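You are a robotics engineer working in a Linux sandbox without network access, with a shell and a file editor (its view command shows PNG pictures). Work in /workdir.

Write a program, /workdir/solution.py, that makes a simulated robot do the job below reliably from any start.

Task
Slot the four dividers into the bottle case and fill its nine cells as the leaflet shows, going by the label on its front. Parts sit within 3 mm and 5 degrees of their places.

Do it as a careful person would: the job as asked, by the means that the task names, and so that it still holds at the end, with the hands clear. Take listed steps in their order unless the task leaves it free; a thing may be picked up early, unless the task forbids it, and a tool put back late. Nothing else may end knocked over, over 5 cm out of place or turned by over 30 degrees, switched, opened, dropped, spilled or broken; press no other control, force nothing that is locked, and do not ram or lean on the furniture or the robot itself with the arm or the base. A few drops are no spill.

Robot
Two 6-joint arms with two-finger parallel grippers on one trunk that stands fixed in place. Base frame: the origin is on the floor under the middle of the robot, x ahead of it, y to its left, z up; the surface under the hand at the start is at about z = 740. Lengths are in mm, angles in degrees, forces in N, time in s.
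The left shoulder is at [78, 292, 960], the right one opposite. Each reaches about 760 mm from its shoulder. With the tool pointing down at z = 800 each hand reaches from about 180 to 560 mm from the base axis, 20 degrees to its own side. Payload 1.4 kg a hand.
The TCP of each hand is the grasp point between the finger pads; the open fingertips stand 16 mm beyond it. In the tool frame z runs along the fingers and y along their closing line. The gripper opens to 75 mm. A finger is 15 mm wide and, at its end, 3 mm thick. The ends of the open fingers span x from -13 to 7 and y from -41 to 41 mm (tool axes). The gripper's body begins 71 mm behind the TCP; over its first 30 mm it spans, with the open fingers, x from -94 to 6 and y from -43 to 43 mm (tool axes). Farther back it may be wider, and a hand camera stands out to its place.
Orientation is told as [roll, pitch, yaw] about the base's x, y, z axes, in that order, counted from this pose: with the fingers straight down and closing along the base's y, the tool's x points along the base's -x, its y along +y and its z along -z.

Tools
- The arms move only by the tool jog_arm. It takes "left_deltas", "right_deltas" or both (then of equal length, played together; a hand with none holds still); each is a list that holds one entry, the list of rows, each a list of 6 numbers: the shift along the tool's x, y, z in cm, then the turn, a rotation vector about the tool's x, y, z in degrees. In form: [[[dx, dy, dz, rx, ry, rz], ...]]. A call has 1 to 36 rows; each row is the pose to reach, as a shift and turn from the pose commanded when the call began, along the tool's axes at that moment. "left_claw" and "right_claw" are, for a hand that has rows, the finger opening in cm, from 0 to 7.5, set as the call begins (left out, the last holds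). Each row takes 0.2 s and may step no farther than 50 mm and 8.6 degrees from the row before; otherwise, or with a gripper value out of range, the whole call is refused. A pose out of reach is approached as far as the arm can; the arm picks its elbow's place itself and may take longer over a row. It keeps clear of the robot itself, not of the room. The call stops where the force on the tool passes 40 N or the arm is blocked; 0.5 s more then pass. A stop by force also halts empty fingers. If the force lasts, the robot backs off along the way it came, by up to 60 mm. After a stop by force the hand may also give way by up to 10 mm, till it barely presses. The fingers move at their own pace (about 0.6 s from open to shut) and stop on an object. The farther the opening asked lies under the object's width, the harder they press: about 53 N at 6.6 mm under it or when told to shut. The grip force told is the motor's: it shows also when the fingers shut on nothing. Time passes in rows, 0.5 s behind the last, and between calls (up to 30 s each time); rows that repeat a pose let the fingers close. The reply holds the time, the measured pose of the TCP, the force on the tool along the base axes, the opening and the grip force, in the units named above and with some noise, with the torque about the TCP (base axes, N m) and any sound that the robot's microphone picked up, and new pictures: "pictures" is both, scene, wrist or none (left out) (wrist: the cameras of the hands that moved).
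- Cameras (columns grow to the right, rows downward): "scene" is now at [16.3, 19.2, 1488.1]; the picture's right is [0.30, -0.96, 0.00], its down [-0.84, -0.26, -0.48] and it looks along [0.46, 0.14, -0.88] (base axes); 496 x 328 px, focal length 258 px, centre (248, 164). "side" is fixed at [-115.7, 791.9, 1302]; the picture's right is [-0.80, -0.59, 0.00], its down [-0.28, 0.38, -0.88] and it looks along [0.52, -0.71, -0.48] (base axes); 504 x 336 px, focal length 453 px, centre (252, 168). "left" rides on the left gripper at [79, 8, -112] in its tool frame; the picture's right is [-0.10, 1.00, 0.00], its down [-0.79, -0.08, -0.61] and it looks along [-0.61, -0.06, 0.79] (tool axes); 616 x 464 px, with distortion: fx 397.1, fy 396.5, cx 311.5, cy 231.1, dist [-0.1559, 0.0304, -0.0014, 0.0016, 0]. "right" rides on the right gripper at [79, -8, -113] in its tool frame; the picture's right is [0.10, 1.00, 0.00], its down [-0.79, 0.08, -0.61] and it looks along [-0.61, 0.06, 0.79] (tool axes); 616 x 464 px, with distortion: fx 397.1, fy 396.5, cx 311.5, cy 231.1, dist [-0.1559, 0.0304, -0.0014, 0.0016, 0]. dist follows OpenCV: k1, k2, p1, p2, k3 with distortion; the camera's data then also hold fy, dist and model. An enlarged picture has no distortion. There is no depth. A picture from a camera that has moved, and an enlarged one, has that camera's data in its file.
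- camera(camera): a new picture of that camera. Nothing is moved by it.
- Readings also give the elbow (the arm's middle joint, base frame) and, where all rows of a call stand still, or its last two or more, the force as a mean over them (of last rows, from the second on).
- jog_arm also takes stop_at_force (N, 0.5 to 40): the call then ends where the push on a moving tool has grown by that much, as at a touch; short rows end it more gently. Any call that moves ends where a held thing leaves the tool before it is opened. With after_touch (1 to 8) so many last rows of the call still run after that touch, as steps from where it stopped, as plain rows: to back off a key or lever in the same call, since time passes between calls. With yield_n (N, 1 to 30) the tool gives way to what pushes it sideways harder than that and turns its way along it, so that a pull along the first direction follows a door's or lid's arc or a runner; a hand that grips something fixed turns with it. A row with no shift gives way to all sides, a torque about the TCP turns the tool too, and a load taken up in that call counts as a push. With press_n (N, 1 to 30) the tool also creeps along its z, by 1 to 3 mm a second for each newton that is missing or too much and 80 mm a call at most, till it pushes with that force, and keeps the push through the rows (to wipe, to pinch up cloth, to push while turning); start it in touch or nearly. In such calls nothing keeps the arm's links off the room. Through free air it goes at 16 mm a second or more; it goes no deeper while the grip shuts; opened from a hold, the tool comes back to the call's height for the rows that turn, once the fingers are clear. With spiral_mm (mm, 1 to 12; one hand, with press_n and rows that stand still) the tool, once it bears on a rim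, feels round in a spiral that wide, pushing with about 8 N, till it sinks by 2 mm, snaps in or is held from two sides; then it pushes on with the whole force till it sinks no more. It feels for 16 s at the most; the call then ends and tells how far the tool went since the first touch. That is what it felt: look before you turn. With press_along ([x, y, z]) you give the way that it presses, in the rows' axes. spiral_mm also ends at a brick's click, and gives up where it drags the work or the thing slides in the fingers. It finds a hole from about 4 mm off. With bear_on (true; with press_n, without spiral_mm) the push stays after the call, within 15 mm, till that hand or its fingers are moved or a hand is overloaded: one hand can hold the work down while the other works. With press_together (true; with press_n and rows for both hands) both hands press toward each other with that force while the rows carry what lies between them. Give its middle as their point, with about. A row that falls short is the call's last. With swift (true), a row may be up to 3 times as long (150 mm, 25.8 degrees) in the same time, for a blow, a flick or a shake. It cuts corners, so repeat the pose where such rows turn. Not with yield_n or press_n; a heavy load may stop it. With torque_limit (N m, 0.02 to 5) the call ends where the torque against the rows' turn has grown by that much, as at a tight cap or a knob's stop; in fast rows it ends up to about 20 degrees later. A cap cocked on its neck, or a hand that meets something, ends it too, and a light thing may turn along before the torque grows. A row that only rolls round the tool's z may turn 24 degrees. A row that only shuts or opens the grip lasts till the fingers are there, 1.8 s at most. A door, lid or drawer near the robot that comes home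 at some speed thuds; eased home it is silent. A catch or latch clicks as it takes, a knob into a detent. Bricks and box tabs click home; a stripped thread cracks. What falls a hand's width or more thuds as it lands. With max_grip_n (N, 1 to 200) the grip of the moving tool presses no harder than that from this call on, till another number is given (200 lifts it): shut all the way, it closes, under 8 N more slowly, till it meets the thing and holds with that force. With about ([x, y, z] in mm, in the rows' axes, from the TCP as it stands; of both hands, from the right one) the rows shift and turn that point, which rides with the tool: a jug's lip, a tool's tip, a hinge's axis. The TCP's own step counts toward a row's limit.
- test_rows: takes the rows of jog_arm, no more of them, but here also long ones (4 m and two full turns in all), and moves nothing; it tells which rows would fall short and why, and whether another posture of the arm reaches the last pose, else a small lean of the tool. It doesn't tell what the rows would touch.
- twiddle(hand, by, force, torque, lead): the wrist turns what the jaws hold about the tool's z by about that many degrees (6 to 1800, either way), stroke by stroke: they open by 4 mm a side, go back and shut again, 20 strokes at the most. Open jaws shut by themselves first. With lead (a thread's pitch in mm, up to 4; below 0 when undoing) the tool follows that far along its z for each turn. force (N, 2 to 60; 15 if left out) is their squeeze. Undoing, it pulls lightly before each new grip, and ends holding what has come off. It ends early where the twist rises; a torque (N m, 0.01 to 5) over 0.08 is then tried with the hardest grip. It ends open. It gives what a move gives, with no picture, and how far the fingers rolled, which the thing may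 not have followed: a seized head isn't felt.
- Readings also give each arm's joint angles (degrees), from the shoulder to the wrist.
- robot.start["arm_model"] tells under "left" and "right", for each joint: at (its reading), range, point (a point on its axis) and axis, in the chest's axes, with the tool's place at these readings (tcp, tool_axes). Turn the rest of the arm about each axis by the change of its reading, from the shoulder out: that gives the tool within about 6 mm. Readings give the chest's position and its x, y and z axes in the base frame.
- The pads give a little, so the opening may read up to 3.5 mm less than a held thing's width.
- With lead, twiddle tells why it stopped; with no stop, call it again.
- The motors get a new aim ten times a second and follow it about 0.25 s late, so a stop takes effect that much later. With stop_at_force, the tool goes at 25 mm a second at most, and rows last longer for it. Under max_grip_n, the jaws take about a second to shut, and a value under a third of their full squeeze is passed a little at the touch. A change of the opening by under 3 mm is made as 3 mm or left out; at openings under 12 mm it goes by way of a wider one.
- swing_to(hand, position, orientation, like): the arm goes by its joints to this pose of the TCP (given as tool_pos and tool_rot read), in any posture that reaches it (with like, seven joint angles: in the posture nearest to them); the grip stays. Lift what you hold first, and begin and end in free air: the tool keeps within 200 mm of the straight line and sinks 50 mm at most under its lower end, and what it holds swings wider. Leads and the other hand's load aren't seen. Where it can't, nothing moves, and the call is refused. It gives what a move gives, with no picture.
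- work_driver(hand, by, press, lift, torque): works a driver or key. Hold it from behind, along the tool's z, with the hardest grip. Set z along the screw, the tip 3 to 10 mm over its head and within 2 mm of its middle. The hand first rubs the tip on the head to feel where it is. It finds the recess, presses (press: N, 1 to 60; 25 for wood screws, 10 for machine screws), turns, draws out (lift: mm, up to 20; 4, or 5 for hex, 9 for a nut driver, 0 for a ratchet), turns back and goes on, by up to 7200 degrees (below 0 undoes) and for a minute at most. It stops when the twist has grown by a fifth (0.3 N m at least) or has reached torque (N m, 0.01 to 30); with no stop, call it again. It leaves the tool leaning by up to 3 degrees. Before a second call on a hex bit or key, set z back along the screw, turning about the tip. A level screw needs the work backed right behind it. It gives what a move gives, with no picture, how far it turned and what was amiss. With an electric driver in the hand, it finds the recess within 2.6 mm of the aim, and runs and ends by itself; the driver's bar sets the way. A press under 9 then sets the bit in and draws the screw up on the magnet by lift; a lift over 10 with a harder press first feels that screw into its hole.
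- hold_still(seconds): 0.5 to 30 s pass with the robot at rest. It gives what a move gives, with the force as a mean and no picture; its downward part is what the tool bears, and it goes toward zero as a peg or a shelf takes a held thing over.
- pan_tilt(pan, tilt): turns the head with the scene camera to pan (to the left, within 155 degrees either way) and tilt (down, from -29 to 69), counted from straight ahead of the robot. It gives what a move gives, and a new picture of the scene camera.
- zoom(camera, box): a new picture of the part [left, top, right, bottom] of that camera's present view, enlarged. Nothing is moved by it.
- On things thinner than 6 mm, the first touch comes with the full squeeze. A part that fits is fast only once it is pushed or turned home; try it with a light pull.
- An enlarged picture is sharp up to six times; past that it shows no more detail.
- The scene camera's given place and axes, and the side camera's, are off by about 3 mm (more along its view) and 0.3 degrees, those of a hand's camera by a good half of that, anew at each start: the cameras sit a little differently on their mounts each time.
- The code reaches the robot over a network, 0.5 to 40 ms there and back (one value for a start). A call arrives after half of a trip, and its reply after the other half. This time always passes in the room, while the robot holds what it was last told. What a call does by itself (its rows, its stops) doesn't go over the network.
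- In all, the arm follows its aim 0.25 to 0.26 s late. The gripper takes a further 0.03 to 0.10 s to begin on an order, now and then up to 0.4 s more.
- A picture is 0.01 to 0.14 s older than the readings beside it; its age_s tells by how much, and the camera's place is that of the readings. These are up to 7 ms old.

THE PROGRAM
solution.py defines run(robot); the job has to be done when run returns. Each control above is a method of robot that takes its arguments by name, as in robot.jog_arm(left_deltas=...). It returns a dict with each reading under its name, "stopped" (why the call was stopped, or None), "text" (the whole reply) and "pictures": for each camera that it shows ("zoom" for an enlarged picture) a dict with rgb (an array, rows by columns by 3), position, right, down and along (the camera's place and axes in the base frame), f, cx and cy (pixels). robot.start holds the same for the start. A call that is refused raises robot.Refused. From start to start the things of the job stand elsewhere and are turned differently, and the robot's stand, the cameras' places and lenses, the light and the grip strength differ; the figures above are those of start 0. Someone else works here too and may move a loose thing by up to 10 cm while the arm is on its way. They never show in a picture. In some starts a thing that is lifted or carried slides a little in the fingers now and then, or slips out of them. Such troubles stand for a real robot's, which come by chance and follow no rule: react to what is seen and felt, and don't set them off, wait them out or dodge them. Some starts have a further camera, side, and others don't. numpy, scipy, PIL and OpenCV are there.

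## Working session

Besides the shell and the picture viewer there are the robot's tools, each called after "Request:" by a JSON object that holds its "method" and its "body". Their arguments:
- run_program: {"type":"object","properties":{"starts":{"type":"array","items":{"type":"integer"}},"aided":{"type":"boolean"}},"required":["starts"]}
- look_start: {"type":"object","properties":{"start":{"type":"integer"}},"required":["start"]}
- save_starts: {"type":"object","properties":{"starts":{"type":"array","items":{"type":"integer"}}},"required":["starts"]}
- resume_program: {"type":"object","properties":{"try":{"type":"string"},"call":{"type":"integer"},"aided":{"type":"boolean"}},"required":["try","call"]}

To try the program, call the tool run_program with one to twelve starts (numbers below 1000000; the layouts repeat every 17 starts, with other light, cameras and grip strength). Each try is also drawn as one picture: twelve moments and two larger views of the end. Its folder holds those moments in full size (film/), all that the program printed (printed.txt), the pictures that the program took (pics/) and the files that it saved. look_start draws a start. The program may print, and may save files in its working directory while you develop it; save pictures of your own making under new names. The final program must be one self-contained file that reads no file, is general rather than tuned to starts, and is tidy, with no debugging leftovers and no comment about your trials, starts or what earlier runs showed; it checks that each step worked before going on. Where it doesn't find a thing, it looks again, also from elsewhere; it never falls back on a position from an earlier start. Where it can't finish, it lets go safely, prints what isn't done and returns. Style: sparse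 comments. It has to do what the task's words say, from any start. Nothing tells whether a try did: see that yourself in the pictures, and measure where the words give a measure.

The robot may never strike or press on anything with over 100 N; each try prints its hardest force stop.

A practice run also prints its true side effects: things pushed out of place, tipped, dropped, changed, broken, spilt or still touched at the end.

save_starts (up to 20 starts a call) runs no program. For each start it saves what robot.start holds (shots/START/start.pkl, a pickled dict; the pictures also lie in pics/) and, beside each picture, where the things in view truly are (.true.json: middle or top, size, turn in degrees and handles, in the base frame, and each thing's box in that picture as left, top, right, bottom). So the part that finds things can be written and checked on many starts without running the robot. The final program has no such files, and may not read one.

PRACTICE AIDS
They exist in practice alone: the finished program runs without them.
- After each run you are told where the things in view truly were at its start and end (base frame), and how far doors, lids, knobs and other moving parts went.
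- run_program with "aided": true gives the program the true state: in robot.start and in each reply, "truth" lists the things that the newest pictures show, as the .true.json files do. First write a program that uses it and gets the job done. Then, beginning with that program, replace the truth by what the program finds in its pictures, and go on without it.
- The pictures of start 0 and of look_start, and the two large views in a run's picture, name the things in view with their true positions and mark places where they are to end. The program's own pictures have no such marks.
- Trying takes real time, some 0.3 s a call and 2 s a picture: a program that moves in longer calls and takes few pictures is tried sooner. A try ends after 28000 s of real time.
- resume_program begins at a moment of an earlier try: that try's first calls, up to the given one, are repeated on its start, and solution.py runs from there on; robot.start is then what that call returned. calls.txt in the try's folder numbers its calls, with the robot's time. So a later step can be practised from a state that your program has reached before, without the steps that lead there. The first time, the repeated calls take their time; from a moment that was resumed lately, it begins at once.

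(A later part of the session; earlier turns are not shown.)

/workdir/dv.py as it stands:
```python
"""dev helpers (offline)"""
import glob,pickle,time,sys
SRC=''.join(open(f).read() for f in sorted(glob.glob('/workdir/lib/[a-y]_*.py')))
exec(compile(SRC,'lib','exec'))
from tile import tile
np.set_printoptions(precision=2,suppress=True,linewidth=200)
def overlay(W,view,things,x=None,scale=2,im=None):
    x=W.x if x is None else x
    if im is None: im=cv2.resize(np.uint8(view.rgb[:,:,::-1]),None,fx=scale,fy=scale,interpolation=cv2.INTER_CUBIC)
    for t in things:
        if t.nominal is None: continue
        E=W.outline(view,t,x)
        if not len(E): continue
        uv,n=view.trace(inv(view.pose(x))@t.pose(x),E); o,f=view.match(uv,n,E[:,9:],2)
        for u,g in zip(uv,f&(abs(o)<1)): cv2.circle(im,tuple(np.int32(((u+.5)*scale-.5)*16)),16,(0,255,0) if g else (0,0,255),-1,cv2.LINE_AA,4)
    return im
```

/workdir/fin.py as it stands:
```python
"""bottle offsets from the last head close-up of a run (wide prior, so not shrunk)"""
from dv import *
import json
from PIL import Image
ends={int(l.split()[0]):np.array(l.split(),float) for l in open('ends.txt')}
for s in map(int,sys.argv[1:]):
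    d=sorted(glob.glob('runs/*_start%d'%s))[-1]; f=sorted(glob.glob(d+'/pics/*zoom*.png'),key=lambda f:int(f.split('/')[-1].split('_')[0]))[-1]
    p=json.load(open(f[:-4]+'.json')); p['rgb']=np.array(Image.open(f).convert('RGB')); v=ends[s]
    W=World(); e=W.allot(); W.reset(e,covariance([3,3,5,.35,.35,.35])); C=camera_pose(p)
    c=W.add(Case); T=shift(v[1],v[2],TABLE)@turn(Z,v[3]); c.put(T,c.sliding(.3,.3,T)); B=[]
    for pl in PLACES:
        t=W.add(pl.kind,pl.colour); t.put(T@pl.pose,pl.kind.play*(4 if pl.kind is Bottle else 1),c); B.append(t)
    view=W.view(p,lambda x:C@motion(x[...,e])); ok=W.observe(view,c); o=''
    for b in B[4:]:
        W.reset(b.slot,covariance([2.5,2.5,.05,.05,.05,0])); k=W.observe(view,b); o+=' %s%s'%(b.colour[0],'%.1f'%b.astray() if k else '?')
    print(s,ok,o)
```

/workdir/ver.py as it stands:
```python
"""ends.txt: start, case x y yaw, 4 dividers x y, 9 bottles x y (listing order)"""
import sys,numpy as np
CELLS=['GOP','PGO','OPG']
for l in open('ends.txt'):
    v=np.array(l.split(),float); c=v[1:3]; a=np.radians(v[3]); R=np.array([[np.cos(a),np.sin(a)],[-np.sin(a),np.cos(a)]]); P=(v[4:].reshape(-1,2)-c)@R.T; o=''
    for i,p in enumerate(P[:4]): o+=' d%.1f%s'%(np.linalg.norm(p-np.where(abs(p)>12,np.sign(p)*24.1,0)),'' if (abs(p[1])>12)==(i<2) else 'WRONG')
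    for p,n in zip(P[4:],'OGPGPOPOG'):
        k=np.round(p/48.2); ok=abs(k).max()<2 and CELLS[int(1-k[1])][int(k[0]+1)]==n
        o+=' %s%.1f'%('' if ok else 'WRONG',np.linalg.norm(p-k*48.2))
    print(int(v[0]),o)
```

```bash
cd /workdir && export OMP_NUM_THREADS=1 && cmp solution.py final_a.py; grep -c . ends.txt; grep -q '^103 ' ends.txt || cat >> ends.txt <<'E'
103 453 192 -80 429 187 476 196 449 215 457 168 397 233 491 247 406 184 413 137 445 239 460 144 510 152 502 200 452 193
106 376 -27 -77 352 -33 399 -22 370 -5 381 -51 318 8 340 -85 328 -39 376 -27 366 20 386 -75 434 -64 423 -18 413 30
109 437 208 -8 440 232 434 185 413 212 460 205 384 169 395 264 389 215 479 156 430 162 444 256 492 250 484 202 435 209
E
python3 ver.py; python3 fin.py 103 106 109; for s in 103 106 109; do echo == $s; cat runs/022_start$s/printed.txt; done; grep -n "^def \|^class \|    def " solution.py | sed -n 1,260p | awk -F'[ (]' '{printf "%s ", $0} END{print ""}' | tr -s ' ' | cut -c1-7000
```

```text
4
102  d0.8 d0.8 d0.3 d0.8 1.4 2.3 1.3 1.1 0.6 1.7 1.7 1.6 2.2
105  d0.4 d0.7 d1.1 d1.2 1.1 2.0 2.1 1.2 0.4 2.3 2.4 0.8 1.1
108  d1.0 d1.3 d0.3 d0.3 1.2 2.2 0.7 0.5 1.7 1.2 1.9 1.6 1.6
111  d1.1 d0.9 d0.1 d0.1 2.3 3.2 2.3 1.2 1.4 2.2 2.1 2.0 1.8
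103  d0.9 d0.8 d0.8 d0.3 1.9 1.4 0.6 1.2 0.6 1.5 1.5 1.6 1.4
106  d0.8 d0.6 d1.6 d0.7 1.1 0.2 1.6 0.0 0.8 1.3 0.9 1.8 1.2
109  d0.4 d0.9 d0.7 d0.9 2.5 1.8 0.4 2.6 1.8 0.4 1.1 1.0 2.2
103 True  g1.4 g1.5 g1.4 o1.7 o1.0 o1.9 p1.3 p0.3 p0.1
106 True  g1.2 g0.7 g0.7 o1.4 o1.3 o1.0 p1.3 p1.6 p0.7
109 True  g2.1 g1.5 g2.6 o1.5 o0.5 o2.5 p1.9 p1.2 p1.8
== 103
== 106
== 109
Trouble: the green bottle sits too far to one side and is put in once more
23:def shift(x, y, z): 30:def turn(axis, degrees): 40:def motion(d): 47:def twist(T): 52:def aim(heading, tilt): 57:def chain(*batches): 62:def apply(T, points): 66:def origin(T): 70:def bearing(v): 74:def grid(*axes): 78:def covariance(sigmas, frame=np.eye(4)): 87:def solid(planes): 92:def block(x0, x1, y0, y1, z0, z1): 97:def prism(z0, z1, r0, r1): 103:def rod(a, b, radius): 109:def grown(solids, margin): 113:def distance(solids, points): 123:def hidden(solids, points, eye): 139:def camera_pose(picture): 146:def sample(image, uv): 153:class View: 156: def __init__(self, picture, pose): 169: def project(self, points): 179: def contains(self, uv, border=3): 182: def trace(self, T, edges): 190: def strength(self, uv, n, kinds, blur): 200: def match(self, uv, n, kinds, radius): 202: def profile(image, middle, steps): 222:def contrast(change, kinds): 232:def edge(a, b, side, kind, count): 239:def placed(T, edges): 244:def seen_from(T, eye): 248:def pinch(lowest, tilts): 255:def straddle(lowest, tilts): 260:class Thing: 264: def __init__(self, world, colour=None): 270: def __str__(self): 274: def known(self): 277: def pose(self, x=None): 282: def put(self, T, spread, parent=None): 287: def astray(self): 291: def heading(self, at_first): 294: def lose(self): 299: def sliding(self, mm, degrees=0, T=None): 306: def hull(self): 309: def parts(self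): 312: def vacant(self, seats): 316:class Case(Thing): 327: def stances(self): 331: def edges(self, eye): 352:class Divider(Thing): 361: def edges(self, eye): 377:class Rack(Thing): 387: def stances(self): 390: def edges(self, eye): 401:class Bottle(Thing): 412: def stances(self): 418: def edges(self, eye): 442:class Leaflet(Thing): 448: def stances(self): 451: def edges(self, eye): 464:class World: 467: def __init__(self): 473: def allot(self): 477: def add(self, kind, colour=None): 481: def reset(self, slot, spread): 484: def fade(self, slot, keep, spread): 490: def view(self, picture, pose): 494: def solids(self, things, x=None): 498: def visible(self, view, thing, points, x, alone=False): 509: def outline(self, view, thing, x, alone=False): 513: def linearise(self, view, thing, x): 518: def search(self, view, thing, P): 542: def fit(self, view, thing, spread=0): 567: def observe(self, view, thing, *spreads): 584: def absent(self, view, thing, spread, share=0.35): 588: def colours(self, view, points): 594: def scan(self, view, thing, attitudes, core, paint): 623: def find(self, view, thing): 650:def sensitivity(view, T, edges): 659:class Trouble(Exception): 663:class Jam(Trouble): 677:def links(side, q): 687:def joints(side, T): 703:def strides(side, path): 711:def refined(side, path, longest): 716:def reading_pose(position, angles): 720:class Arm: 723: def __init__(self, robot, world, name): 738: def forget(self): 747: def read(self, reply): 751: def update(self, reading): 757: def errors(self, x): 760: def footing(self, x): 763: def frames(self, q, x=None): 767: def pose(self, x=None): 770: def camera(self, x): 773: def solve(self, T): 777: def freedom(self, q): 783: def within(self, q): 789: def solids(self, x=None): 803: def balls(self, width): 811: def synchronise(self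): 819: def jog(self, commands, width=None): 836: def follow(self, path, speed=200, free=True): 869: def line(self, T, speed=60, free=True): 877: def reach(self, T, tolerance, speed): 885: def grip(self, width): 891: def look(self): 896: def holds(self, thing): 899: def held(self): 902: def outline(self): 917:def clearance(arm, q, solids, balls): 926:def overhead(arm, q, solids, balls): 937:def route(arm, start, goal, solids, balls): 939: def apart(a, b): 946: def clear(q, berth): 984:def seat(x, y, yaw=0): 1002:def clear_of(holder): 1007:class Planner: 1010: def __init__(self, world, case, rack, leaflet): 1015: def mark_table(self): 1021: def on_table(self, points): 1024: def obstacles(self, *ignored): 1030: def rate(self, arm, thing, T, rise, solids=None, grips=None): 1043: def rate_place(self, arm, thing, place, solids=None, grips=None, case=None): 1051: def rate_pick(self, arm, thing, *ignored): 1054: def spots(self, bottle): 1067: def onward(self, bottle, spots, places): 1079: def stopover(self, arm, bottle, places, grips): 1093: def choose(self, things, places): 1097: def offer(arm, thing, start, rest, place): 1120: def blockers(self, things, others): 1125: def case_effort(self, places, T): 1133: def rack_effort(self, places, T): 1143: def drag(self, thing, effort, gain): 1149: def total(goal): 1177:def box(x0, x1, y0, y1, z0, z1): 1184:class Head: 1185: def __init__(self, robot, world): 1192: def pose(self, x): 1195: def look(self, points): 1205:def viewpoints(arm, target, solids): 1214:class Label: 1219: def __init__(self, world, case): 1223: def facing(self, eyes): 1229: def read(self, view): 1242: def side(self): 1249:class Watch: 1252: def __init__(self, robot, world): 1265: def standing(self): 1268: def missing(self): 1271: def moved(self, view, share): 1275: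 def glance(self, view): 1282: def close_up(self, thing, height=140): 1285: def spot(self, view, thing, mm): 1295: def spot_load(self, view, arm, *slips): 1301: def seek(self, view): 1307: def seek_inside(self, thing, holder, seats): 1323: def survey(self): 1341: def sort_dividers(self, view): 1356:class Handler: 1359: def __init__(self, world, watch, planner): 1362: def obstacles(self, arm): 1366: def go(self, arm, goal, solids, speed): 1375: def descend(self, arm, T): 1378: def cross(self, arm, goal): 1385: def park(self, *arms): 1391: def arrive(self, arm, T): 1396: def seize(self, arm, thing, grip): 1397: def tool(back): 1421: def let_go(self, arm, thing): 1426: def take(self, arm, thing, grip): 1435: def set_down(self, arm, spot): 1438: def tool(height): 1454: def insert(self, arm, holder, seat): 1458: def tool(height): 1461: def offset(): 1464: def measure(doubt): 1473: def centre(height, tolerances): 1479: def sink(): 1517: def slide(self, thing, arm, grip, goal): 1543:def fills(thing, place): 1547:def describe(place): 1551:class Job: 1552: def __init__(self, robot): 1566: def open_places(self, colour=None): 1570: def seated(self, thing): 1573: def take_stock(self): 1587: def viewpoints(self, arm, target): 1591: def look_around(self): 1605: def view_case(self, arm): 1630: def prepare(self): 1649: def draw_near(self, thing, effort, gain): 1655: def fetch(self, place): 1676: def best_seat(self, arm, holder, seats): 1683: def put_on_table(self, arm): 1690: def put_aside(self, arm): 1699: def deliver(self, arm): 1723: def inspect(self, parts): 1732: def step(self): 1747: def attempt(self, action, *arguments): 1755: def give_up(self): 1763: def work(self): 1774:def run(robot): 
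```

View /workdir/runs/022_start109/film.png

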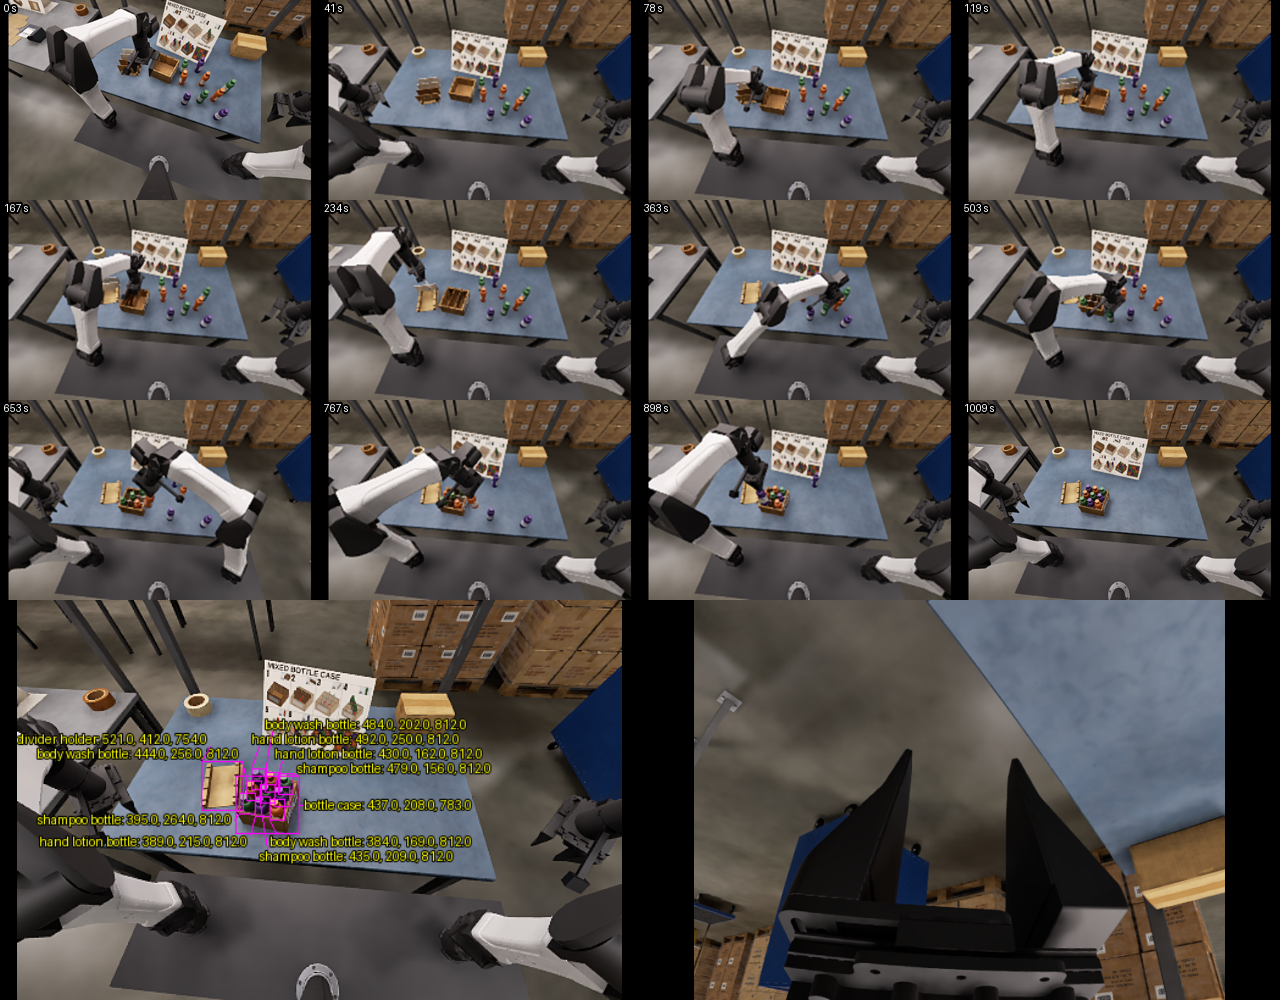

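```bash
cd /workdir && sed -n 1120,1175p solution.py && sed -n 1517,1541p solution.py && sed -n 1625,1655p solution.py
```

```text
    def blockers(self, things, others):
        """Those of the others without which one of the things could be gripped."""
        return [other for other in others if any(np.isfinite(self.rate_pick(arm, thing, other)).any()
                                                 for arm in self.world.arms for thing in things)]

    def case_effort(self, places, T):
        """The cost of all these places with the case at this pose; dividers come from the rack's side."""
        samples = {type(t): t for t in self.world.things}
        nearest = min(self.world.arms, key=lambda arm: norm(origin(arm.foot) - origin(self.rack.pose())))
        return sum(min(HOPELESS, *(self.rate_place(arm, samples[place.kind], place, case=T).min()
                                   for arm in (self.world.arms if place.kind is Bottle else [nearest])))
                   for place in places)

    def rack_effort(self, places, T):
        """The cost of the dividers that are left, with the rack at this pose."""
        total = 0
        for divider in self.rack.parts():
            costs = [self.rate(arm, divider, T @ divider.nominal, clear_of(self.rack)).min(1)
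                     + self.rate_place(arm, divider, place, self.obstacles()).min(1)
                     for arm in self.world.arms for place in places if place.colour == divider.colour]
            total += np.min(costs, initial=HOPELESS)
        return total

    def drag(self, thing, effort, gain):
        """The arm, the grip and the goal for sliding a thing to where the effort is less by that gain."""
        T = thing.pose()
        others = self.world.solids([t for t in self.world.things if t is not thing and t.parent is not thing])
        room = min(12, distance(others, apply(T, thing.footprint)).min() - 1)

        def total(goal):
            away = norm(origin(goal - T) + thing.dragged)
            return effort(goal) + away / 15 + (away > 45) * (12 + away / 10)

        steps = chain(turn(Z, np.arange(0, 360, 20)), shift([20, 30, 40, 60, 80, 110, 150], 0, 0))
        goals = [shift(*origin(step)) @ T for step in steps] + [shift(*-thing.dragged) @ T]
        options = []
        for goal in goals:
            swept = apply(np.linspace(T, goal, 6), thing.footprint)
            if distance(others, swept).min() > room and self.on_table(swept[-1]).mean() > 0.8:
                options.append((total(goal), goal))
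        limit = total(T) - gain
        for cost, goal in sorted(options, key=lambda option: option[0]):
            if cost > limit:
                break
            grips = []
            for arm in self.world.arms:
                costs = (self.rate(arm, thing, T, 0, self.obstacles(thing))
                         + self.rate(arm, thing, goal, 0, self.obstacles(thing, *thing.parts())))
                grips.append((costs.min(), arm, thing.grips[costs.argmin()]))
            cost, arm, grip = min(grips, key=lambda entry: entry[0])
            if cost < np.inf:
                return arm, grip, goal
        return None


# Looking
    def slide(self, thing, arm, grip, goal):
        self.seize(arm, thing, grip)
        start, held = thing.pose(), inv(arm.pose()) @ thing.pose()
        lead = np.zeros(3)
        try:
            for _ in range(3):
                arm.line(shift(*lead) @ goal @ inv(held), 40, free=False)
                short = origin(goal - arm.pose() @ held) * [1, 1, 0]
                if norm(short) < 3:
                    break
                lead += short
        finally:
            now = arm.pose() @ held
            T = shift(*origin(now)[:2], origin(start)[2]) @ turn(Z, bearing(now[:3, 0]))
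            thing.put(T, thing.sliding(3, 3, T))
            thing.dragged += origin(T - start)
            arm.synchronise()
            self.let_go(arm, thing)
        self.watch.spot(arm.look(), thing, 1)


# The job

PATIENCE = 24    # steps without progress

        arm.sightings += 1
        self.label.read(view)
        for thing in self.watch.standing()[1:]:
            self.world.observe(view, thing)

    def prepare(self):
        """Measures the errors of both arms against the case, and finds its label."""
        view = self.watch.close_up(self.case, 90)
        self.watch.spot(view, self.case, 0)
        self.label.read(view)
        for arm in self.arms[::-1]:
            while arm.sightings < 5:
                self.view_case(arm)
        for arm in self.arms * 2:
            if self.label.side() is None:
                self.view_case(arm)
        if self.label.side() is None:
            if self.label.votes.all():
                self.label.votes[:] = 0
            raise Trouble('the label is not to be seen')
        front = Case.sides[self.label.side()]
        self.places = [place._replace(pose=front @ place.pose) for place in PLACES]
        self.draw_near(self.case, self.planner.case_effort, 12)

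    def draw_near(self, thing, effort, gain):
        drag = self.planner.drag(thing, lambda T: effort(self.open_places(), T), gain)
        if drag:
            self.handler.slide(thing, *drag)
        return bool(drag)

    def fetch(self, place):
```

Request:
{"method": "run_program", "body": {"starts": [104,107,110]}}

```text
start 104: the program ran to its end; ended at 845 s after 495 calls; force stops 0; side effects: none; picture: runs/023_start104/film.png
truly, at the start (base frame, mm): bottle case middle [502.0, 181.0, 783.0], turned 96.0 degrees; divider middle [416.0, 390.0, 785.0], turned -96.0 degrees; divider middle [466.0, 384.0, 785.0], turned -96.0 degrees; divider middle [515.0, 378.0, 785.0], turned -96.0 degrees; divider middle [565.0, 373.0, 785.0], turned -96.0 degrees; body wash bottle middle [358.0, -24.0, 808.0], turned -178.0 degrees; shampoo bottle middle [330.0, -151.0, 808.0], turned -138.0 degrees; hand lotion bottle middle [342.0, -262.0, 760.0], turned -75.0 degrees; shampoo bottle middle [492.0, -8.0, 808.0], turned -144.0 degrees; hand lotion bottle middle [401.0, -199.0, 808.0], turned -78.0 degrees; body wash bottle middle [334.0, -308.0, 808.0], turned -59.0 degrees; hand lotion bottle middle [563.0, 7.0, 808.0], turned -75.0 degrees; body wash bottle middle [470.0, -74.0, 808.0], turned -1.0 degrees; shampoo bottle middle [561.0, -268.0, 808.0], turned 126.0 degrees; divider holder middle [491.0, 381.0, 754.0], turned -96.0 degrees
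truly, at the end (base frame, mm): bottle case middle [495.0, 185.0, 783.0], turned 97.0 degrees; divider middle [471.0, 182.0, 783.0], turned 97.0 degrees; divider middle [519.0, 188.0, 783.0], turned 96.0 degrees; divider middle [492.0, 209.0, 783.0], turned -174.0 degrees; divider middle [497.0, 162.0, 783.0], turned -173.0 degrees; body wash bottle middle [446.0, 181.0, 812.0], turned -122.0 degrees; shampoo bottle middle [452.0, 133.0, 812.0], turned -102.0 degrees; hand lotion bottle middle [543.0, 191.0, 812.0], turned -39.0 degrees; shampoo bottle middle [496.0, 185.0, 812.0], turned -108.0 degrees; hand lotion bottle middle [500.0, 139.0, 812.0], turned -12.0 degrees; body wash bottle middle [491.0, 233.0, 812.0], turned 58.0 degrees; hand lotion bottle middle [440.0, 227.0, 812.0], turned -88.0 degrees; body wash bottle middle [549.0, 144.0, 812.0], turned 15.0 degrees; shampoo bottle middle [536.0, 239.0, 812.0], turned -129.0 degrees; divider holder middle [491.0, 381.0, 754.0], turned -96.0 degrees

start 107: the program ran to its end; ended at 728 s after 440 calls; force stops 0; side effects: none; picture: runs/023_start107/film.png
truly, at the start (base frame, mm): bottle case middle [375.0, 27.0, 783.0], turned 0.0 degrees; divider middle [371.0, 274.0, 785.0], turned -79.0 degrees; divider middle [420.0, 284.0, 785.0], turned -79.0 degrees; divider middle [469.0, 294.0, 785.0], turned -79.0 degrees; divider middle [518.0, 304.0, 785.0], turned -79.0 degrees; body wash bottle middle [343.0, -126.0, 808.0], turned 27.0 degrees; shampoo bottle middle [307.0, -245.0, 808.0], turned 151.0 degrees; hand lotion bottle middle [306.0, -328.0, 808.0], turned -151.0 degrees; shampoo bottle middle [540.0, -127.0, 808.0], turned -88.0 degrees; hand lotion bottle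 middle [398.0, -213.0, 808.0], turned -68.0 degrees; body wash bottle middle [394.0, -426.0, 808.0], turned -54.0 degrees; hand lotion bottle middle [459.0, -121.0, 808.0], turned 159.0 degrees; body wash bottle middle [515.0, -210.0, 808.0], turned -31.0 degrees; shampoo bottle middle [553.0, -388.0, 808.0], turned 64.0 degrees; divider holder middle [444.0, 289.0, 754.0], turned -79.0 degrees
truly, at the end (base frame, mm): bottle case middle [367.0, 29.0, 783.0], turned 0.0 degrees; divider middle [367.0, 52.0, 783.0], turned 0.0 degrees; divider middle [367.0, 4.0, 783.0], turned 0.0 degrees; divider middle [344.0, 29.0, 783.0], turned -91.0 degrees; divider middle [391.0, 28.0, 783.0], turned -90.0 degrees; body wash bottle middle [320.0, -19.0, 812.0], turned 47.0 degrees; shampoo bottle middle [367.0, 28.0, 812.0], turned -169.0 degrees; hand lotion bottle middle [320.0, 29.0, 812.0], turned -61.0 degrees; shampoo bottle middle [320.0, 75.0, 812.0], turned -38.0 degrees; hand lotion bottle middle [366.0, -21.0, 812.0], turned -79.0 degrees; body wash bottle middle [369.0, 78.0, 812.0], turned 16.0 degrees; hand lotion bottle middle [418.0, 78.0, 812.0], turned 168.0 degrees; body wash bottle middle [417.0, 29.0, 812.0], turned -1.0 degrees; shampoo bottle middle [415.0, -19.0, 812.0], turned 114.0 degrees; divider holder middle [444.0, 289.0, 754.0], turned -79.0 degrees

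start 110: the program ran to its end; ended at 958 s after 575 calls; force stops 0; side effects: none; picture: runs/023_start110/film.png
truly, at the start (base frame, mm): bottle case middle [548.0, 119.0, 783.0], turned 59.0 degrees; divider middle [418.0, 421.0, 785.0], turned -119.0 degrees; divider middle [462.0, 397.0, 785.0], turned -119.0 degrees; divider middle [506.0, 373.0, 785.0], turned -119.0 degrees; divider middle [549.0, 350.0, 785.0], turned -119.0 degrees; body wash bottle middle [367.0, -20.0, 808.0], turned -170.0 degrees; shampoo bottle middle [430.0, -137.0, 808.0], turned -134.0 degrees; hand lotion bottle middle [376.0, -293.0, 808.0], turned -144.0 degrees; shampoo bottle middle [509.0, -117.0, 808.0], turned -116.0 degrees; hand lotion bottle middle [481.0, -230.0, 808.0], turned -96.0 degrees; body wash bottle middle [469.0, -297.0, 808.0], turned -16.0 degrees; hand lotion bottle middle [598.0, -116.0, 808.0], turned -51.0 degrees; body wash bottle middle [681.0, -217.0, 808.0], turned -20.0 degrees; shampoo bottle middle [649.0, -315.0, 808.0], turned 10.0 degrees; divider holder middle [484.0, 385.0, 754.0], turned -119.0 degrees
truly, at the end (base frame, mm): bottle case middle [443.0, 154.0, 783.0], turned 58.0 degrees; divider middle [423.0, 167.0, 783.0], turned -122.0 degrees; divider middle [463.0, 142.0, 783.0], turned -122.0 degrees; divider middle [431.0, 134.0, 783.0], turned 148.0 degrees; divider middle [456.0, 174.0, 783.0], turned 147.0 degrees; body wash bottle middle [460.0, 88.0, 812.0], turned -173.0 degrees; shampoo bottle middle [378.0, 141.0, 812.0], turned -96.0 degrees; hand lotion bottle middle [418.0, 114.0, 812.0], turned -97.0 degrees; shampoo bottle middle [444.0, 154.0, 812.0], turned -88.0 degrees;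 hand lotion bottle middle [428.0, 221.0, 812.0], turned -47.0 degrees; body wash bottle middle [402.0, 180.0, 812.0], turned 86.0 degrees; hand lotion bottle middle [485.0, 129.0, 812.0], turned -14.0 degrees; body wash bottle middle [469.0, 195.0, 812.0], turned 18.0 degrees; shampoo bottle middle [509.0, 170.0, 812.0], turned 38.0 degrees; divider holder middle [484.0, 385.0, 754.0], turned -119.0 degrees
```

```bash
cd /workdir && export OMP_NUM_THREADS=1 && cmp solution.py final_a.py; grep -q '^104 ' ends.txt || cat >> ends.txt <<'E'
104 495 185 97 471 182 519 188 492 209 497 162 446 181 452 133 543 191 496 185 500 139 491 233 440 227 549 144 536 239
107 367 29 0 367 52 367 4 344 29 391 28 320 -19 367 28 320 29 320 75 366 -21 369 78 418 78 417 29 415 -19
110 443 154 58 423 167 463 142 431 134 456 174 460 88 378 141 418 114 444 154 428 221 402 180 485 129 469 195 509 170
E
python3 ver.py; python3 fin.py 104 107 110; for s in 102 105 108 111 103 106 109 104 107 110; do echo == $s; cat runs/02[123]_start$s/printed.txt; done; ls runs/023_start107
```

```text
102  d0.8 d0.8 d0.3 d0.8 1.4 2.3 1.3 1.1 0.6 1.7 1.7 1.6 2.2
105  d0.4 d0.7 d1.1 d1.2 1.1 2.0 2.1 1.2 0.4 2.3 2.4 0.8 1.1
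108  d1.0 d1.3 d0.3 d0.3 1.2 2.2 0.7 0.5 1.7 1.2 1.9 1.6 1.6
111  d1.1 d0.9 d0.1 d0.1 2.3 3.2 2.3 1.2 1.4 2.2 2.1 2.0 1.8
103  d0.9 d0.8 d0.8 d0.3 1.9 1.4 0.6 1.2 0.6 1.5 1.5 1.6 1.4
106  d0.8 d0.6 d1.6 d0.7 1.1 0.2 1.6 0.0 0.8 1.3 0.9 1.8 1.2
109  d0.4 d0.9 d0.7 d0.9 2.5 1.8 0.4 2.6 1.8 0.4 1.1 1.0 2.2
104  d0.1 d0.1 d0.1 d1.3 2.2 2.0 0.2 1.0 2.0 1.9 1.3 1.0 1.0
107  d1.1 d0.9 d1.1 d1.0 1.2 1.0 1.2 2.5 2.1 2.2 2.9 1.8 0.3
110  d0.5 d0.9 d0.9 d0.5 1.7 2.7 1.0 1.0 0.7 0.5 1.2 0.5 0.8
104 True  g1.0 g1.6 g0.6 o1.6 o2.3 o1.2 p1.4 p1.7 p0.8
107 True  g2.0 g0.3 g0.2 o2.0 o1.5 o1.5 p2.3 p1.2 p1.8
110 True  g2.5 g0.8 g1.5 o0.7 o0.6 o2.4 p1.5 p1.1 p1.0
== 102
Trouble: the orange bottle sits too far to one side and is put in once more
== 105
== 108
== 111
== 103
== 106
== 109
Trouble: the green bottle sits too far to one side and is put in once more
== 104
== 107
== 110
calls.txt
film
film.png
pics
printed.txt
solution.py
```

View /workdir/runs/023_start104/film.png

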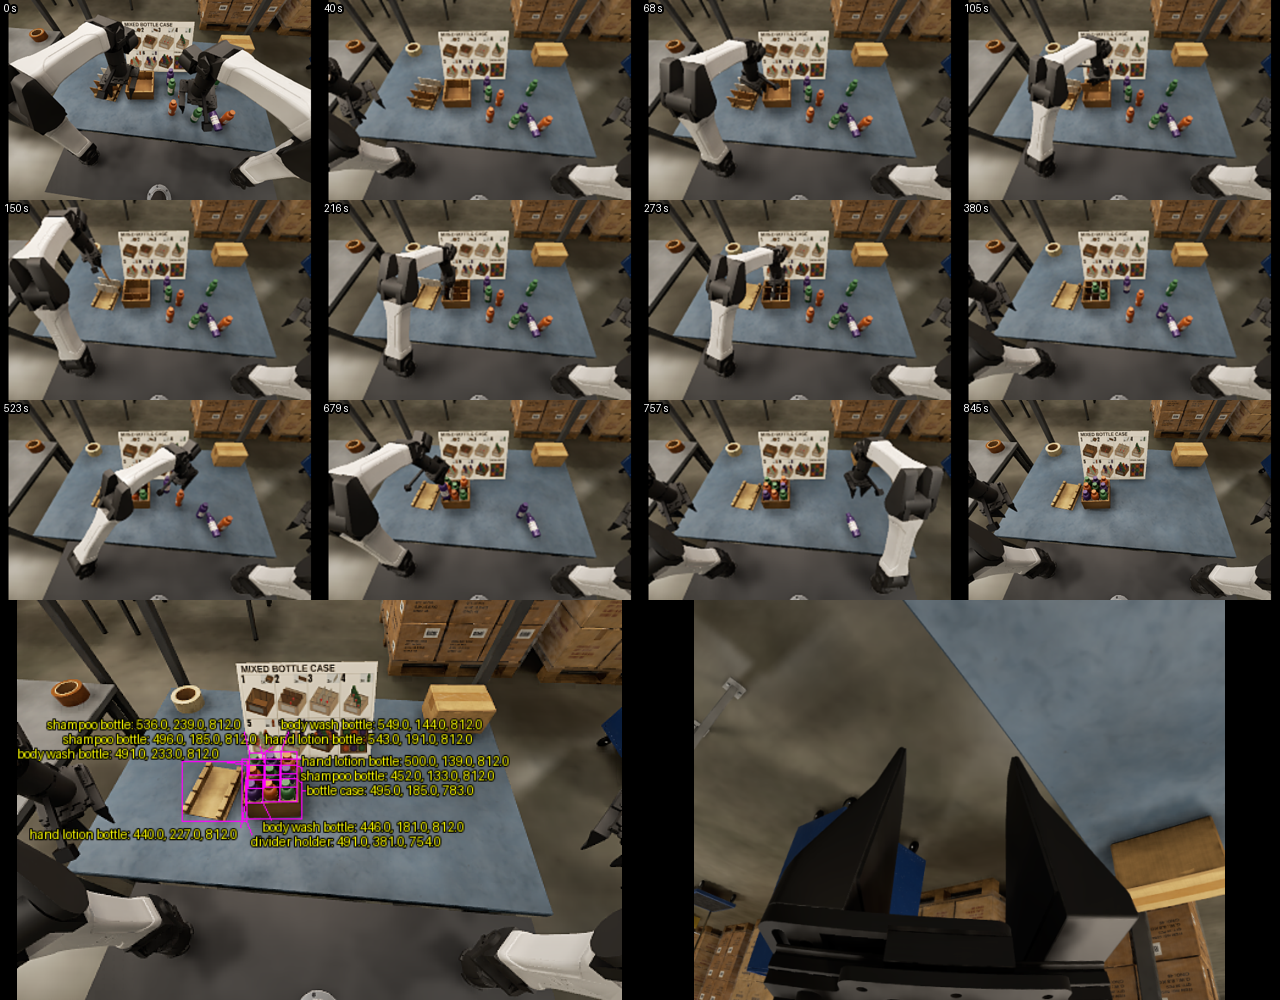

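Request:
{"method": "run_program", "body": {"starts": [112,113,114,115]}}

```text
start 112: the program ran to its end; ended at 890 s after 533 calls; force stops 0; side effects: none; picture: runs/024_start112/film.png
truly, at the start (base frame, mm): bottle case middle [488.0, 154.0, 783.0], turned -66.0 degrees; divider middle [468.0, 471.0, 785.0], turned -126.0 degrees; divider middle [509.0, 442.0, 785.0], turned -126.0 degrees; divider middle [549.0, 413.0, 785.0], turned -126.0 degrees; divider middle [590.0, 384.0, 785.0], turned -126.0 degrees; body wash bottle middle [395.0, -2.0, 808.0], turned -154.0 degrees; shampoo bottle middle [347.0, -125.0, 808.0], turned 94.0 degrees; hand lotion bottle middle [433.0, -114.0, 808.0], turned -126.0 degrees; shampoo bottle middle [536.0, -60.0, 808.0], turned -32.0 degrees; hand lotion bottle middle [503.0, -144.0, 808.0], turned -94.0 degrees; body wash bottle middle [440.0, -233.0, 808.0], turned -40.0 degrees; hand lotion bottle middle [648.0, -62.0, 808.0], turned -64.0 degrees; body wash bottle middle [690.0, -160.0, 808.0], turned -40.0 degrees; shampoo bottle middle [657.0, -251.0, 808.0], turned -46.0 degrees; divider holder middle [529.0, 428.0, 754.0], turned -126.0 degrees
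truly, at the end (base frame, mm): bottle case middle [449.0, 174.0, 783.0], turned -66.0 degrees; divider middle [427.0, 164.0, 783.0], turned 114.0 degrees; divider middle [471.0, 183.0, 783.0], turned 114.0 degrees; divider middle [440.0, 196.0, 783.0], turned -156.0 degrees; divider middle [459.0, 153.0, 783.0], turned -156.0 degrees; body wash bottle middle [385.0, 199.0, 812.0], turned -130.0 degrees; shampoo bottle middle [450.0, 175.0, 812.0], turned 137.0 degrees; hand lotion bottle middle [405.0, 156.0, 812.0], turned -103.0 degrees; shampoo bottle middle [426.0, 111.0, 812.0], turned -6.0 degrees; hand lotion bottle middle [429.0, 218.0, 812.0], turned 0.0 degrees; body wash bottle middle [470.0, 130.0, 812.0], turned 17.0 degrees; hand lotion bottle middle [513.0, 150.0, 812.0], turned -10.0 degrees; body wash bottle middle [493.0, 195.0, 812.0], turned 4.0 degrees; shampoo bottle middle [476.0, 237.0, 812.0], turned 28.0 degrees; divider holder middle [529.0, 427.0, 754.0], turned -126.0 degrees

start 113: the program ran to its end; ended at 731 s after 438 calls; force stops 0; side effects: none; picture: runs/024_start113/film.png
truly, at the start (base frame, mm): bottle case middle [392.0, 57.0, 783.0], turned -101.0 degrees; divider middle [286.0, 326.0, 785.0], turned -118.0 degrees; divider middle [330.0, 302.0, 785.0], turned -118.0 degrees; divider middle [374.0, 279.0, 785.0], turned -118.0 degrees; divider middle [418.0, 255.0, 785.0], turned -118.0 degrees; body wash bottle middle [390.0, -117.0, 808.0], turned 97.0 degrees; shampoo bottle middle [234.0, -201.0, 808.0], turned -142.0 degrees; hand lotion bottle middle [272.0, -280.0, 808.0], turned -120.0 degrees; shampoo bottle middle [351.0, -228.0, 808.0], turned -139.0 degrees; hand lotion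 bottle middle [389.0, -307.0, 808.0], turned 85.0 degrees; body wash bottle middle [238.0, -374.0, 808.0], turned -44.0 degrees; hand lotion bottle middle [489.0, -118.0, 808.0], turned -67.0 degrees; body wash bottle middle [513.0, -288.0, 808.0], turned -21.0 degrees; shampoo bottle middle [527.0, -391.0, 808.0], turned -27.0 degrees; divider holder middle [352.0, 291.0, 754.0], turned -118.0 degrees; leaflet middle [722.0, -51.0, 873.0], turned -72.0 degrees
truly, at the end (base frame, mm): bottle case middle [390.0, 59.0, 783.0], turned -101.0 degrees; divider middle [366.0, 64.0, 783.0], turned 79.0 degrees; divider middle [414.0, 54.0, 783.0], turned 79.0 degrees; divider middle [395.0, 82.0, 783.0], turned 169.0 degrees; divider middle [386.0, 36.0, 783.0], turned 169.0 degrees; body wash bottle middle [379.0, 11.0, 812.0], turned 106.0 degrees; shampoo bottle middle [391.0, 60.0, 812.0], turned -153.0 degrees; hand lotion bottle middle [428.0, 3.0, 812.0], turned -111.0 degrees; shampoo bottle middle [334.0, 23.0, 812.0], turned -109.0 degrees; hand lotion bottle middle [343.0, 70.0, 812.0], turned 154.0 degrees; body wash bottle middle [439.0, 50.0, 812.0], turned 45.0 degrees; hand lotion bottle middle [400.0, 107.0, 812.0], turned -17.0 degrees; body wash bottle middle [353.0, 116.0, 812.0], turned 28.0 degrees; shampoo bottle middle [447.0, 98.0, 812.0], turned 22.0 degrees; divider holder middle [353.0, 290.0, 754.0], turned -118.0 degrees

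start 114: the program ran to its end; ended at 853 s after 511 calls; force stops 0; side effects: none; picture: runs/024_start114/film.png
truly, at the start (base frame, mm): bottle case middle [476.0, 96.0, 783.0], turned 173.0 degrees; divider middle [421.0, 306.0, 785.0], turned -92.0 degrees; divider middle [471.0, 305.0, 785.0], turned -92.0 degrees; divider middle [521.0, 303.0, 785.0], turned -92.0 degrees; divider middle [571.0, 301.0, 785.0], turned -92.0 degrees; body wash bottle middle [306.0, -37.0, 808.0], turned -172.0 degrees; shampoo bottle middle [274.0, -195.0, 808.0], turned -40.0 degrees; hand lotion bottle middle [287.0, -292.0, 808.0], turned -172.0 degrees; shampoo bottle middle [441.0, -88.0, 808.0], turned -85.0 degrees; hand lotion bottle middle [375.0, -162.0, 808.0], turned -74.0 degrees; body wash bottle middle [392.0, -235.0, 808.0], turned 154.0 degrees; hand lotion bottle middle [548.0, -80.0, 808.0], turned -58.0 degrees; body wash bottle middle [481.0, -181.0, 808.0], turned -18.0 degrees; shampoo bottle middle [527.0, -294.0, 808.0], turned 134.0 degrees; divider holder middle [496.0, 304.0, 754.0], turned -92.0 degrees
truly, at the end (base frame, mm): bottle case middle [466.0, 100.0, 783.0], turned 174.0 degrees; divider middle [469.0, 124.0, 783.0], turned 174.0 degrees; divider middle [464.0, 76.0, 783.0], turned 174.0 degrees; divider middle [442.0, 102.0, 783.0], turned 84.0 degrees; divider middle [490.0, 97.0, 783.0], turned 84.0 degrees; body wash bottle middle [521.0, 142.0, 812.0], turned -118.0 degrees; shampoo bottle middle [466.0, 99.0, 812.0], turned 7.0 degrees; hand lotion bottle middle [516.0, 95.0, 812.0], turned -67.0 degrees; shampoo bottle middle [423.0, 153.0, 812.0], turned -60.0 degrees; hand lotion bottle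 middle [414.0, 58.0, 812.0], turned -28.0 degrees; body wash bottle middle [462.0, 52.0, 812.0], turned -171.0 degrees; hand lotion bottle middle [470.0, 149.0, 812.0], turned -37.0 degrees; body wash bottle middle [419.0, 106.0, 812.0], turned -2.0 degrees; shampoo bottle middle [511.0, 47.0, 812.0], turned 169.0 degrees; divider holder middle [495.0, 304.0, 754.0], turned -92.0 degrees
Trouble: the orange bottle sits too far to one side and is put in once more
Trouble: the purple bottle sits too far to one side and is put in once more

start 115: the program ran to its end; ended at 866 s after 521 calls; force stops 0; side effects: none; picture: runs/024_start115/film.png
truly, at the start (base frame, mm): bottle case middle [389.0, 217.0, 783.0], turned 137.0 degrees; divider middle [390.0, 453.0, 785.0], turned -77.0 degrees; divider middle [439.0, 464.0, 785.0], turned -77.0 degrees; divider middle [488.0, 475.0, 785.0], turned -77.0 degrees; divider middle [537.0, 486.0, 785.0], turned -77.0 degrees; body wash bottle middle [245.0, 58.0, 808.0], turned -136.0 degrees; shampoo bottle middle [285.0, -78.0, 808.0], turned -148.0 degrees; hand lotion bottle middle [248.0, -182.0, 808.0], turned -147.0 degrees; shampoo bottle middle [374.0, -10.0, 808.0], turned -115.0 degrees; hand lotion bottle middle [382.0, -111.0, 808.0], turned -164.0 degrees; body wash bottle middle [325.0, -229.0, 808.0], turned -61.0 degrees; hand lotion bottle middle [480.0, -6.0, 808.0], turned -54.0 degrees; body wash bottle middle [576.0, -102.0, 808.0], turned -23.0 degrees; shampoo bottle middle [502.0, -99.0, 808.0], turned 15.0 degrees; divider holder middle [464.0, 469.0, 754.0], turned -77.0 degrees
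truly, at the end (base frame, mm): bottle case middle [386.0, 217.0, 783.0], turned 138.0 degrees; divider middle [370.0, 200.0, 783.0], turned 138.0 degrees; divider middle [401.0, 235.0, 783.0], turned 138.0 degrees; divider middle [367.0, 233.0, 783.0], turned -132.0 degrees; divider middle [403.0, 201.0, 783.0], turned -132.0 degrees; body wash bottle middle [453.0, 221.0, 812.0], turned -99.0 degrees; shampoo bottle middle [382.0, 285.0, 812.0], turned -91.0 degrees; hand lotion bottle middle [317.0, 214.0, 812.0], turned -120.0 degrees; shampoo bottle middle [389.0, 151.0, 812.0], turned -98.0 degrees; hand lotion bottle middle [421.0, 186.0, 812.0], turned -157.0 degrees; body wash bottle middle [354.0, 184.0, 812.0], turned -43.0 degrees; hand lotion bottle middle [418.0, 253.0, 812.0], turned -27.0 degrees; body wash bottle middle [348.0, 250.0, 812.0], turned 34.0 degrees; shampoo bottle middle [385.0, 217.0, 812.0], turned 102.0 degrees; divider holder middle [464.0, 467.0, 754.0], turned -76.0 degrees
Trouble: the green bottle sits too far to one side and is put in once more
```

```bash
cd /workdir && export OMP_NUM_THREADS=1 && cmp solution.py final_a.py; grep -q '^112 ' ends.txt || cat >> ends.txt <<'E'
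112 449 174 -66 427 164 471 183 440 196 459 153 385 199 450 175 405 156 426 111 429 218 470 130 513 150 493 195 476 237
113 390 59 -101 366 64 414 54 395 82 386 36 379 11 391 60 428 3 334 23 343 70 439 50 400 107 353 116 447 98
114 466 100 174 469 124 464 76 442 102 490 97 521 142 466 99 516 95 423 153 414 58 462 52 470 149 419 106 511 47
115 386 217 138 370 200 401 235 367 233 403 201 453 221 382 285 317 214 389 151 421 186 354 184 418 253 348 250 385 217
E
python3 ver.py | tail -4; python3 fin.py 112 113 114 115
```

```text
112  d0.2 d0.8 d0.8 d1.0 0.7 1.4 1.6 1.6 0.4 1.4 0.6 1.4 2.6
113  d0.5 d0.5 d0.8 d0.9 1.9 1.4 0.5 2.2 1.8 1.7 1.1 1.2 1.0
114  d0.5 d0.5 d0.5 d0.5 2.2 1.0 2.1 0.1 1.3 1.0 1.5 1.3 2.1
115  d0.9 d1.1 d1.1 d0.9 1.2 0.4 1.1 2.1 1.5 2.8 0.3 2.3 1.0
112 True  g1.3 g1.7 g1.9 o2.0 o1.3 o0.7 p0.9 p0.8 p1.3
113 True  g1.7 g1.8 g2.2 o1.7 o1.6 o1.8 p0.0 p1.5 p2.0
114 True  g1.8 g0.6 g0.7 o1.3 o1.9 o1.8 p1.5 p1.8 p2.0
115 True  g1.5 g0.3 g0.5 o2.6 o1.8 o0.8 p1.0 p0.6 p0.5
```

Request:
{"method": "run_program", "body": {"starts": [116,117,118]}}

```text
start 116: the program ran to its end; ended at 739 s after 444 calls; force stops 0; side effects: none; picture: runs/025_start116/film.png
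truly, at the start (base frame, mm): bottle case middle [436.0, 30.0, 783.0], turned 145.0 degrees; divider middle [313.0, 287.0, 785.0], turned -98.0 degrees; divider middle [362.0, 280.0, 785.0], turned -98.0 degrees; divider middle [412.0, 273.0, 785.0], turned -98.0 degrees; divider middle [461.0, 266.0, 785.0], turned -98.0 degrees; body wash bottle middle [208.0, -149.0, 808.0], turned -138.0 degrees; shampoo bottle middle [236.0, -238.0, 808.0], turned -157.0 degrees; hand lotion bottle middle [309.0, -254.0, 808.0], turned -149.0 degrees; shampoo bottle middle [366.0, -175.0, 808.0], turned -137.0 degrees; hand lotion bottle middle [382.0, -252.0, 808.0], turned 163.0 degrees; body wash bottle middle [345.0, -328.0, 808.0], turned -66.0 degrees; hand lotion bottle middle [513.0, -173.0, 808.0], turned -151.0 degrees; body wash bottle middle [463.0, -272.0, 808.0], turned -3.0 degrees; shampoo bottle middle [431.0, -374.0, 808.0], turned -17.0 degrees; divider holder middle [387.0, 276.0, 754.0], turned -98.0 degrees; leaflet middle [686.0, -34.0, 873.0], turned -84.0 degrees
truly, at the end (base frame, mm): bottle case middle [395.0, 45.0, 783.0], turned 146.0 degrees; divider middle [408.0, 64.0, 783.0], turned 146.0 degrees; divider middle [381.0, 24.0, 783.0], turned 146.0 degrees; divider middle [375.0, 58.0, 783.0], turned -124.0 degrees; divider middle [415.0, 31.0, 783.0], turned 56.0 degrees; body wash bottle middle [355.0, 72.0, 812.0], turned -133.0 degrees; shampoo bottle middle [383.0, 111.0, 812.0], turned -82.0 degrees; hand lotion bottle middle [328.0, 33.0, 812.0], turned -104.0 degrees; shampoo bottle middle [408.0, -21.0, 812.0], turned -121.0 degrees; hand lotion bottle middle [435.0, 18.0, 812.0], turned -151.0 degrees; body wash bottle middle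 [369.0, 5.0, 812.0], turned 0.0 degrees; hand lotion bottle middle [422.0, 83.0, 812.0], turned -115.0 degrees; body wash bottle middle [461.0, 56.0, 812.0], turned 22.0 degrees; shampoo bottle middle [394.0, 44.0, 812.0], turned 48.0 degrees; divider holder middle [387.0, 276.0, 754.0], turned -98.0 degrees

start 117: the program ran to its end; ended at 744 s after 445 calls; force stops 0; side effects: none; picture: runs/025_start117/film.png
truly, at the start (base frame, mm): bottle case middle [431.0, 4.0, 783.0], turned -19.0 degrees; divider middle [401.0, 207.0, 785.0], turned -76.0 degrees; divider middle [449.0, 219.0, 785.0], turned -76.0 degrees; divider middle [498.0, 232.0, 785.0], turned -76.0 degrees; divider middle [546.0, 244.0, 785.0], turned -76.0 degrees; body wash bottle middle [343.0, -151.0, 808.0], turned -160.0 degrees; shampoo bottle middle [334.0, -257.0, 808.0], turned -150.0 degrees; hand lotion bottle middle [393.0, -345.0, 808.0], turned -122.0 degrees; shampoo bottle middle [418.0, -181.0, 808.0], turned -121.0 degrees; hand lotion bottle middle [489.0, -196.0, 808.0], turned -85.0 degrees; body wash bottle middle [439.0, -264.0, 808.0], turned -77.0 degrees; hand lotion bottle middle [591.0, -170.0, 808.0], turned -61.0 degrees; body wash bottle middle [578.0, -243.0, 808.0], turned -13.0 degrees; shampoo bottle middle [667.0, -338.0, 808.0], turned -33.0 degrees; divider holder middle [474.0, 225.0, 754.0], turned -76.0 degrees
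truly, at the end (base frame, mm): bottle case middle [430.0, 4.0, 783.0], turned -19.0 degrees; divider middle [437.0, 26.0, 783.0], turned -19.0 degrees; divider middle [422.0, -19.0, 783.0], turned -20.0 degrees; divider middle [407.0, 12.0, 783.0], turned -109.0 degrees; divider middle [453.0, -4.0, 783.0], turned -109.0 degrees; body wash bottle middle [370.0, -24.0, 812.0], turned -160.0 degrees; shampoo bottle middle [458.0, -57.0, 812.0], turned -132.0 degrees; hand lotion bottle middle [385.0, 19.0, 812.0], turned -42.0 degrees; shampoo bottle middle [431.0, 3.0, 812.0], turned -90.0 degrees; hand lotion bottle middle [415.0, -41.0, 812.0], turned -28.0 degrees; body wash bottle middle [474.0, -13.0, 812.0], turned -57.0 degrees; hand lotion bottle middle [493.0, 35.0, 812.0], turned -51.0 degrees; body wash bottle middle [448.0, 50.0, 812.0], turned 8.0 degrees; shampoo bottle middle [403.0, 66.0, 812.0], turned 18.0 degrees; divider holder middle [474.0, 225.0, 754.0], turned -75.0 degrees

start 118: the program ran to its end; ended at 775 s after 453 calls; force stops 0; side effects: none; picture: runs/025_start118/film.png
truly, at the start (base frame, mm): bottle case middle [422.0, 194.0, 783.0], turned 76.0 degrees; divider middle [421.0, 448.0, 785.0], turned -92.0 degrees; divider middle [471.0, 446.0, 785.0], turned -92.0 degrees; divider middle [521.0, 444.0, 785.0], turned -92.0 degrees; divider middle [571.0, 443.0, 785.0], turned -92.0 degrees; body wash bottle middle [257.0, 108.0, 808.0], turned -178.0 degrees; shampoo bottle middle [310.0, -40.0, 808.0], turned -149.0 degrees; hand lotion bottle middle [277.0, -141.0, 808.0], turned -139.0 degrees; shampoo bottle middle [438.0, -28.0, 808.0], turned -104.0 degrees; hand lotion bottle middle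 [421.0, -101.0, 808.0], turned -83.0 degrees; body wash bottle middle [400.0, -173.0, 808.0], turned 172.0 degrees; hand lotion bottle middle [568.0, -5.0, 808.0], turned -87.0 degrees; body wash bottle middle [558.0, -74.0, 808.0], turned 6.0 degrees; shampoo bottle middle [542.0, -149.0, 808.0], turned -38.0 degrees; divider holder middle [496.0, 445.0, 754.0], turned -92.0 degrees
truly, at the end (base frame, mm): bottle case middle [415.0, 194.0, 783.0], turned 77.0 degrees; divider middle [391.0, 199.0, 783.0], turned 77.0 degrees; divider middle [438.0, 188.0, 783.0], turned 77.0 degrees; divider middle [409.0, 171.0, 783.0], turned 167.0 degrees; divider middle [420.0, 217.0, 783.0], turned 166.0 degrees; body wash bottle middle [452.0, 136.0, 812.0], turned -161.0 degrees; shampoo bottle middle [357.0, 157.0, 812.0], turned -123.0 degrees; hand lotion bottle middle [403.0, 148.0, 812.0], turned -92.0 degrees; shampoo bottle middle [413.0, 195.0, 812.0], turned -68.0 degrees; hand lotion bottle middle [461.0, 184.0, 812.0], turned -46.0 degrees; body wash bottle middle [367.0, 206.0, 812.0], turned -160.0 degrees; hand lotion bottle middle [378.0, 252.0, 812.0], turned -70.0 degrees; body wash bottle middle [426.0, 241.0, 812.0], turned 63.0 degrees; shampoo bottle middle [471.0, 230.0, 812.0], turned 59.0 degrees; divider holder middle [496.0, 445.0, 754.0], turned -92.0 degrees
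```

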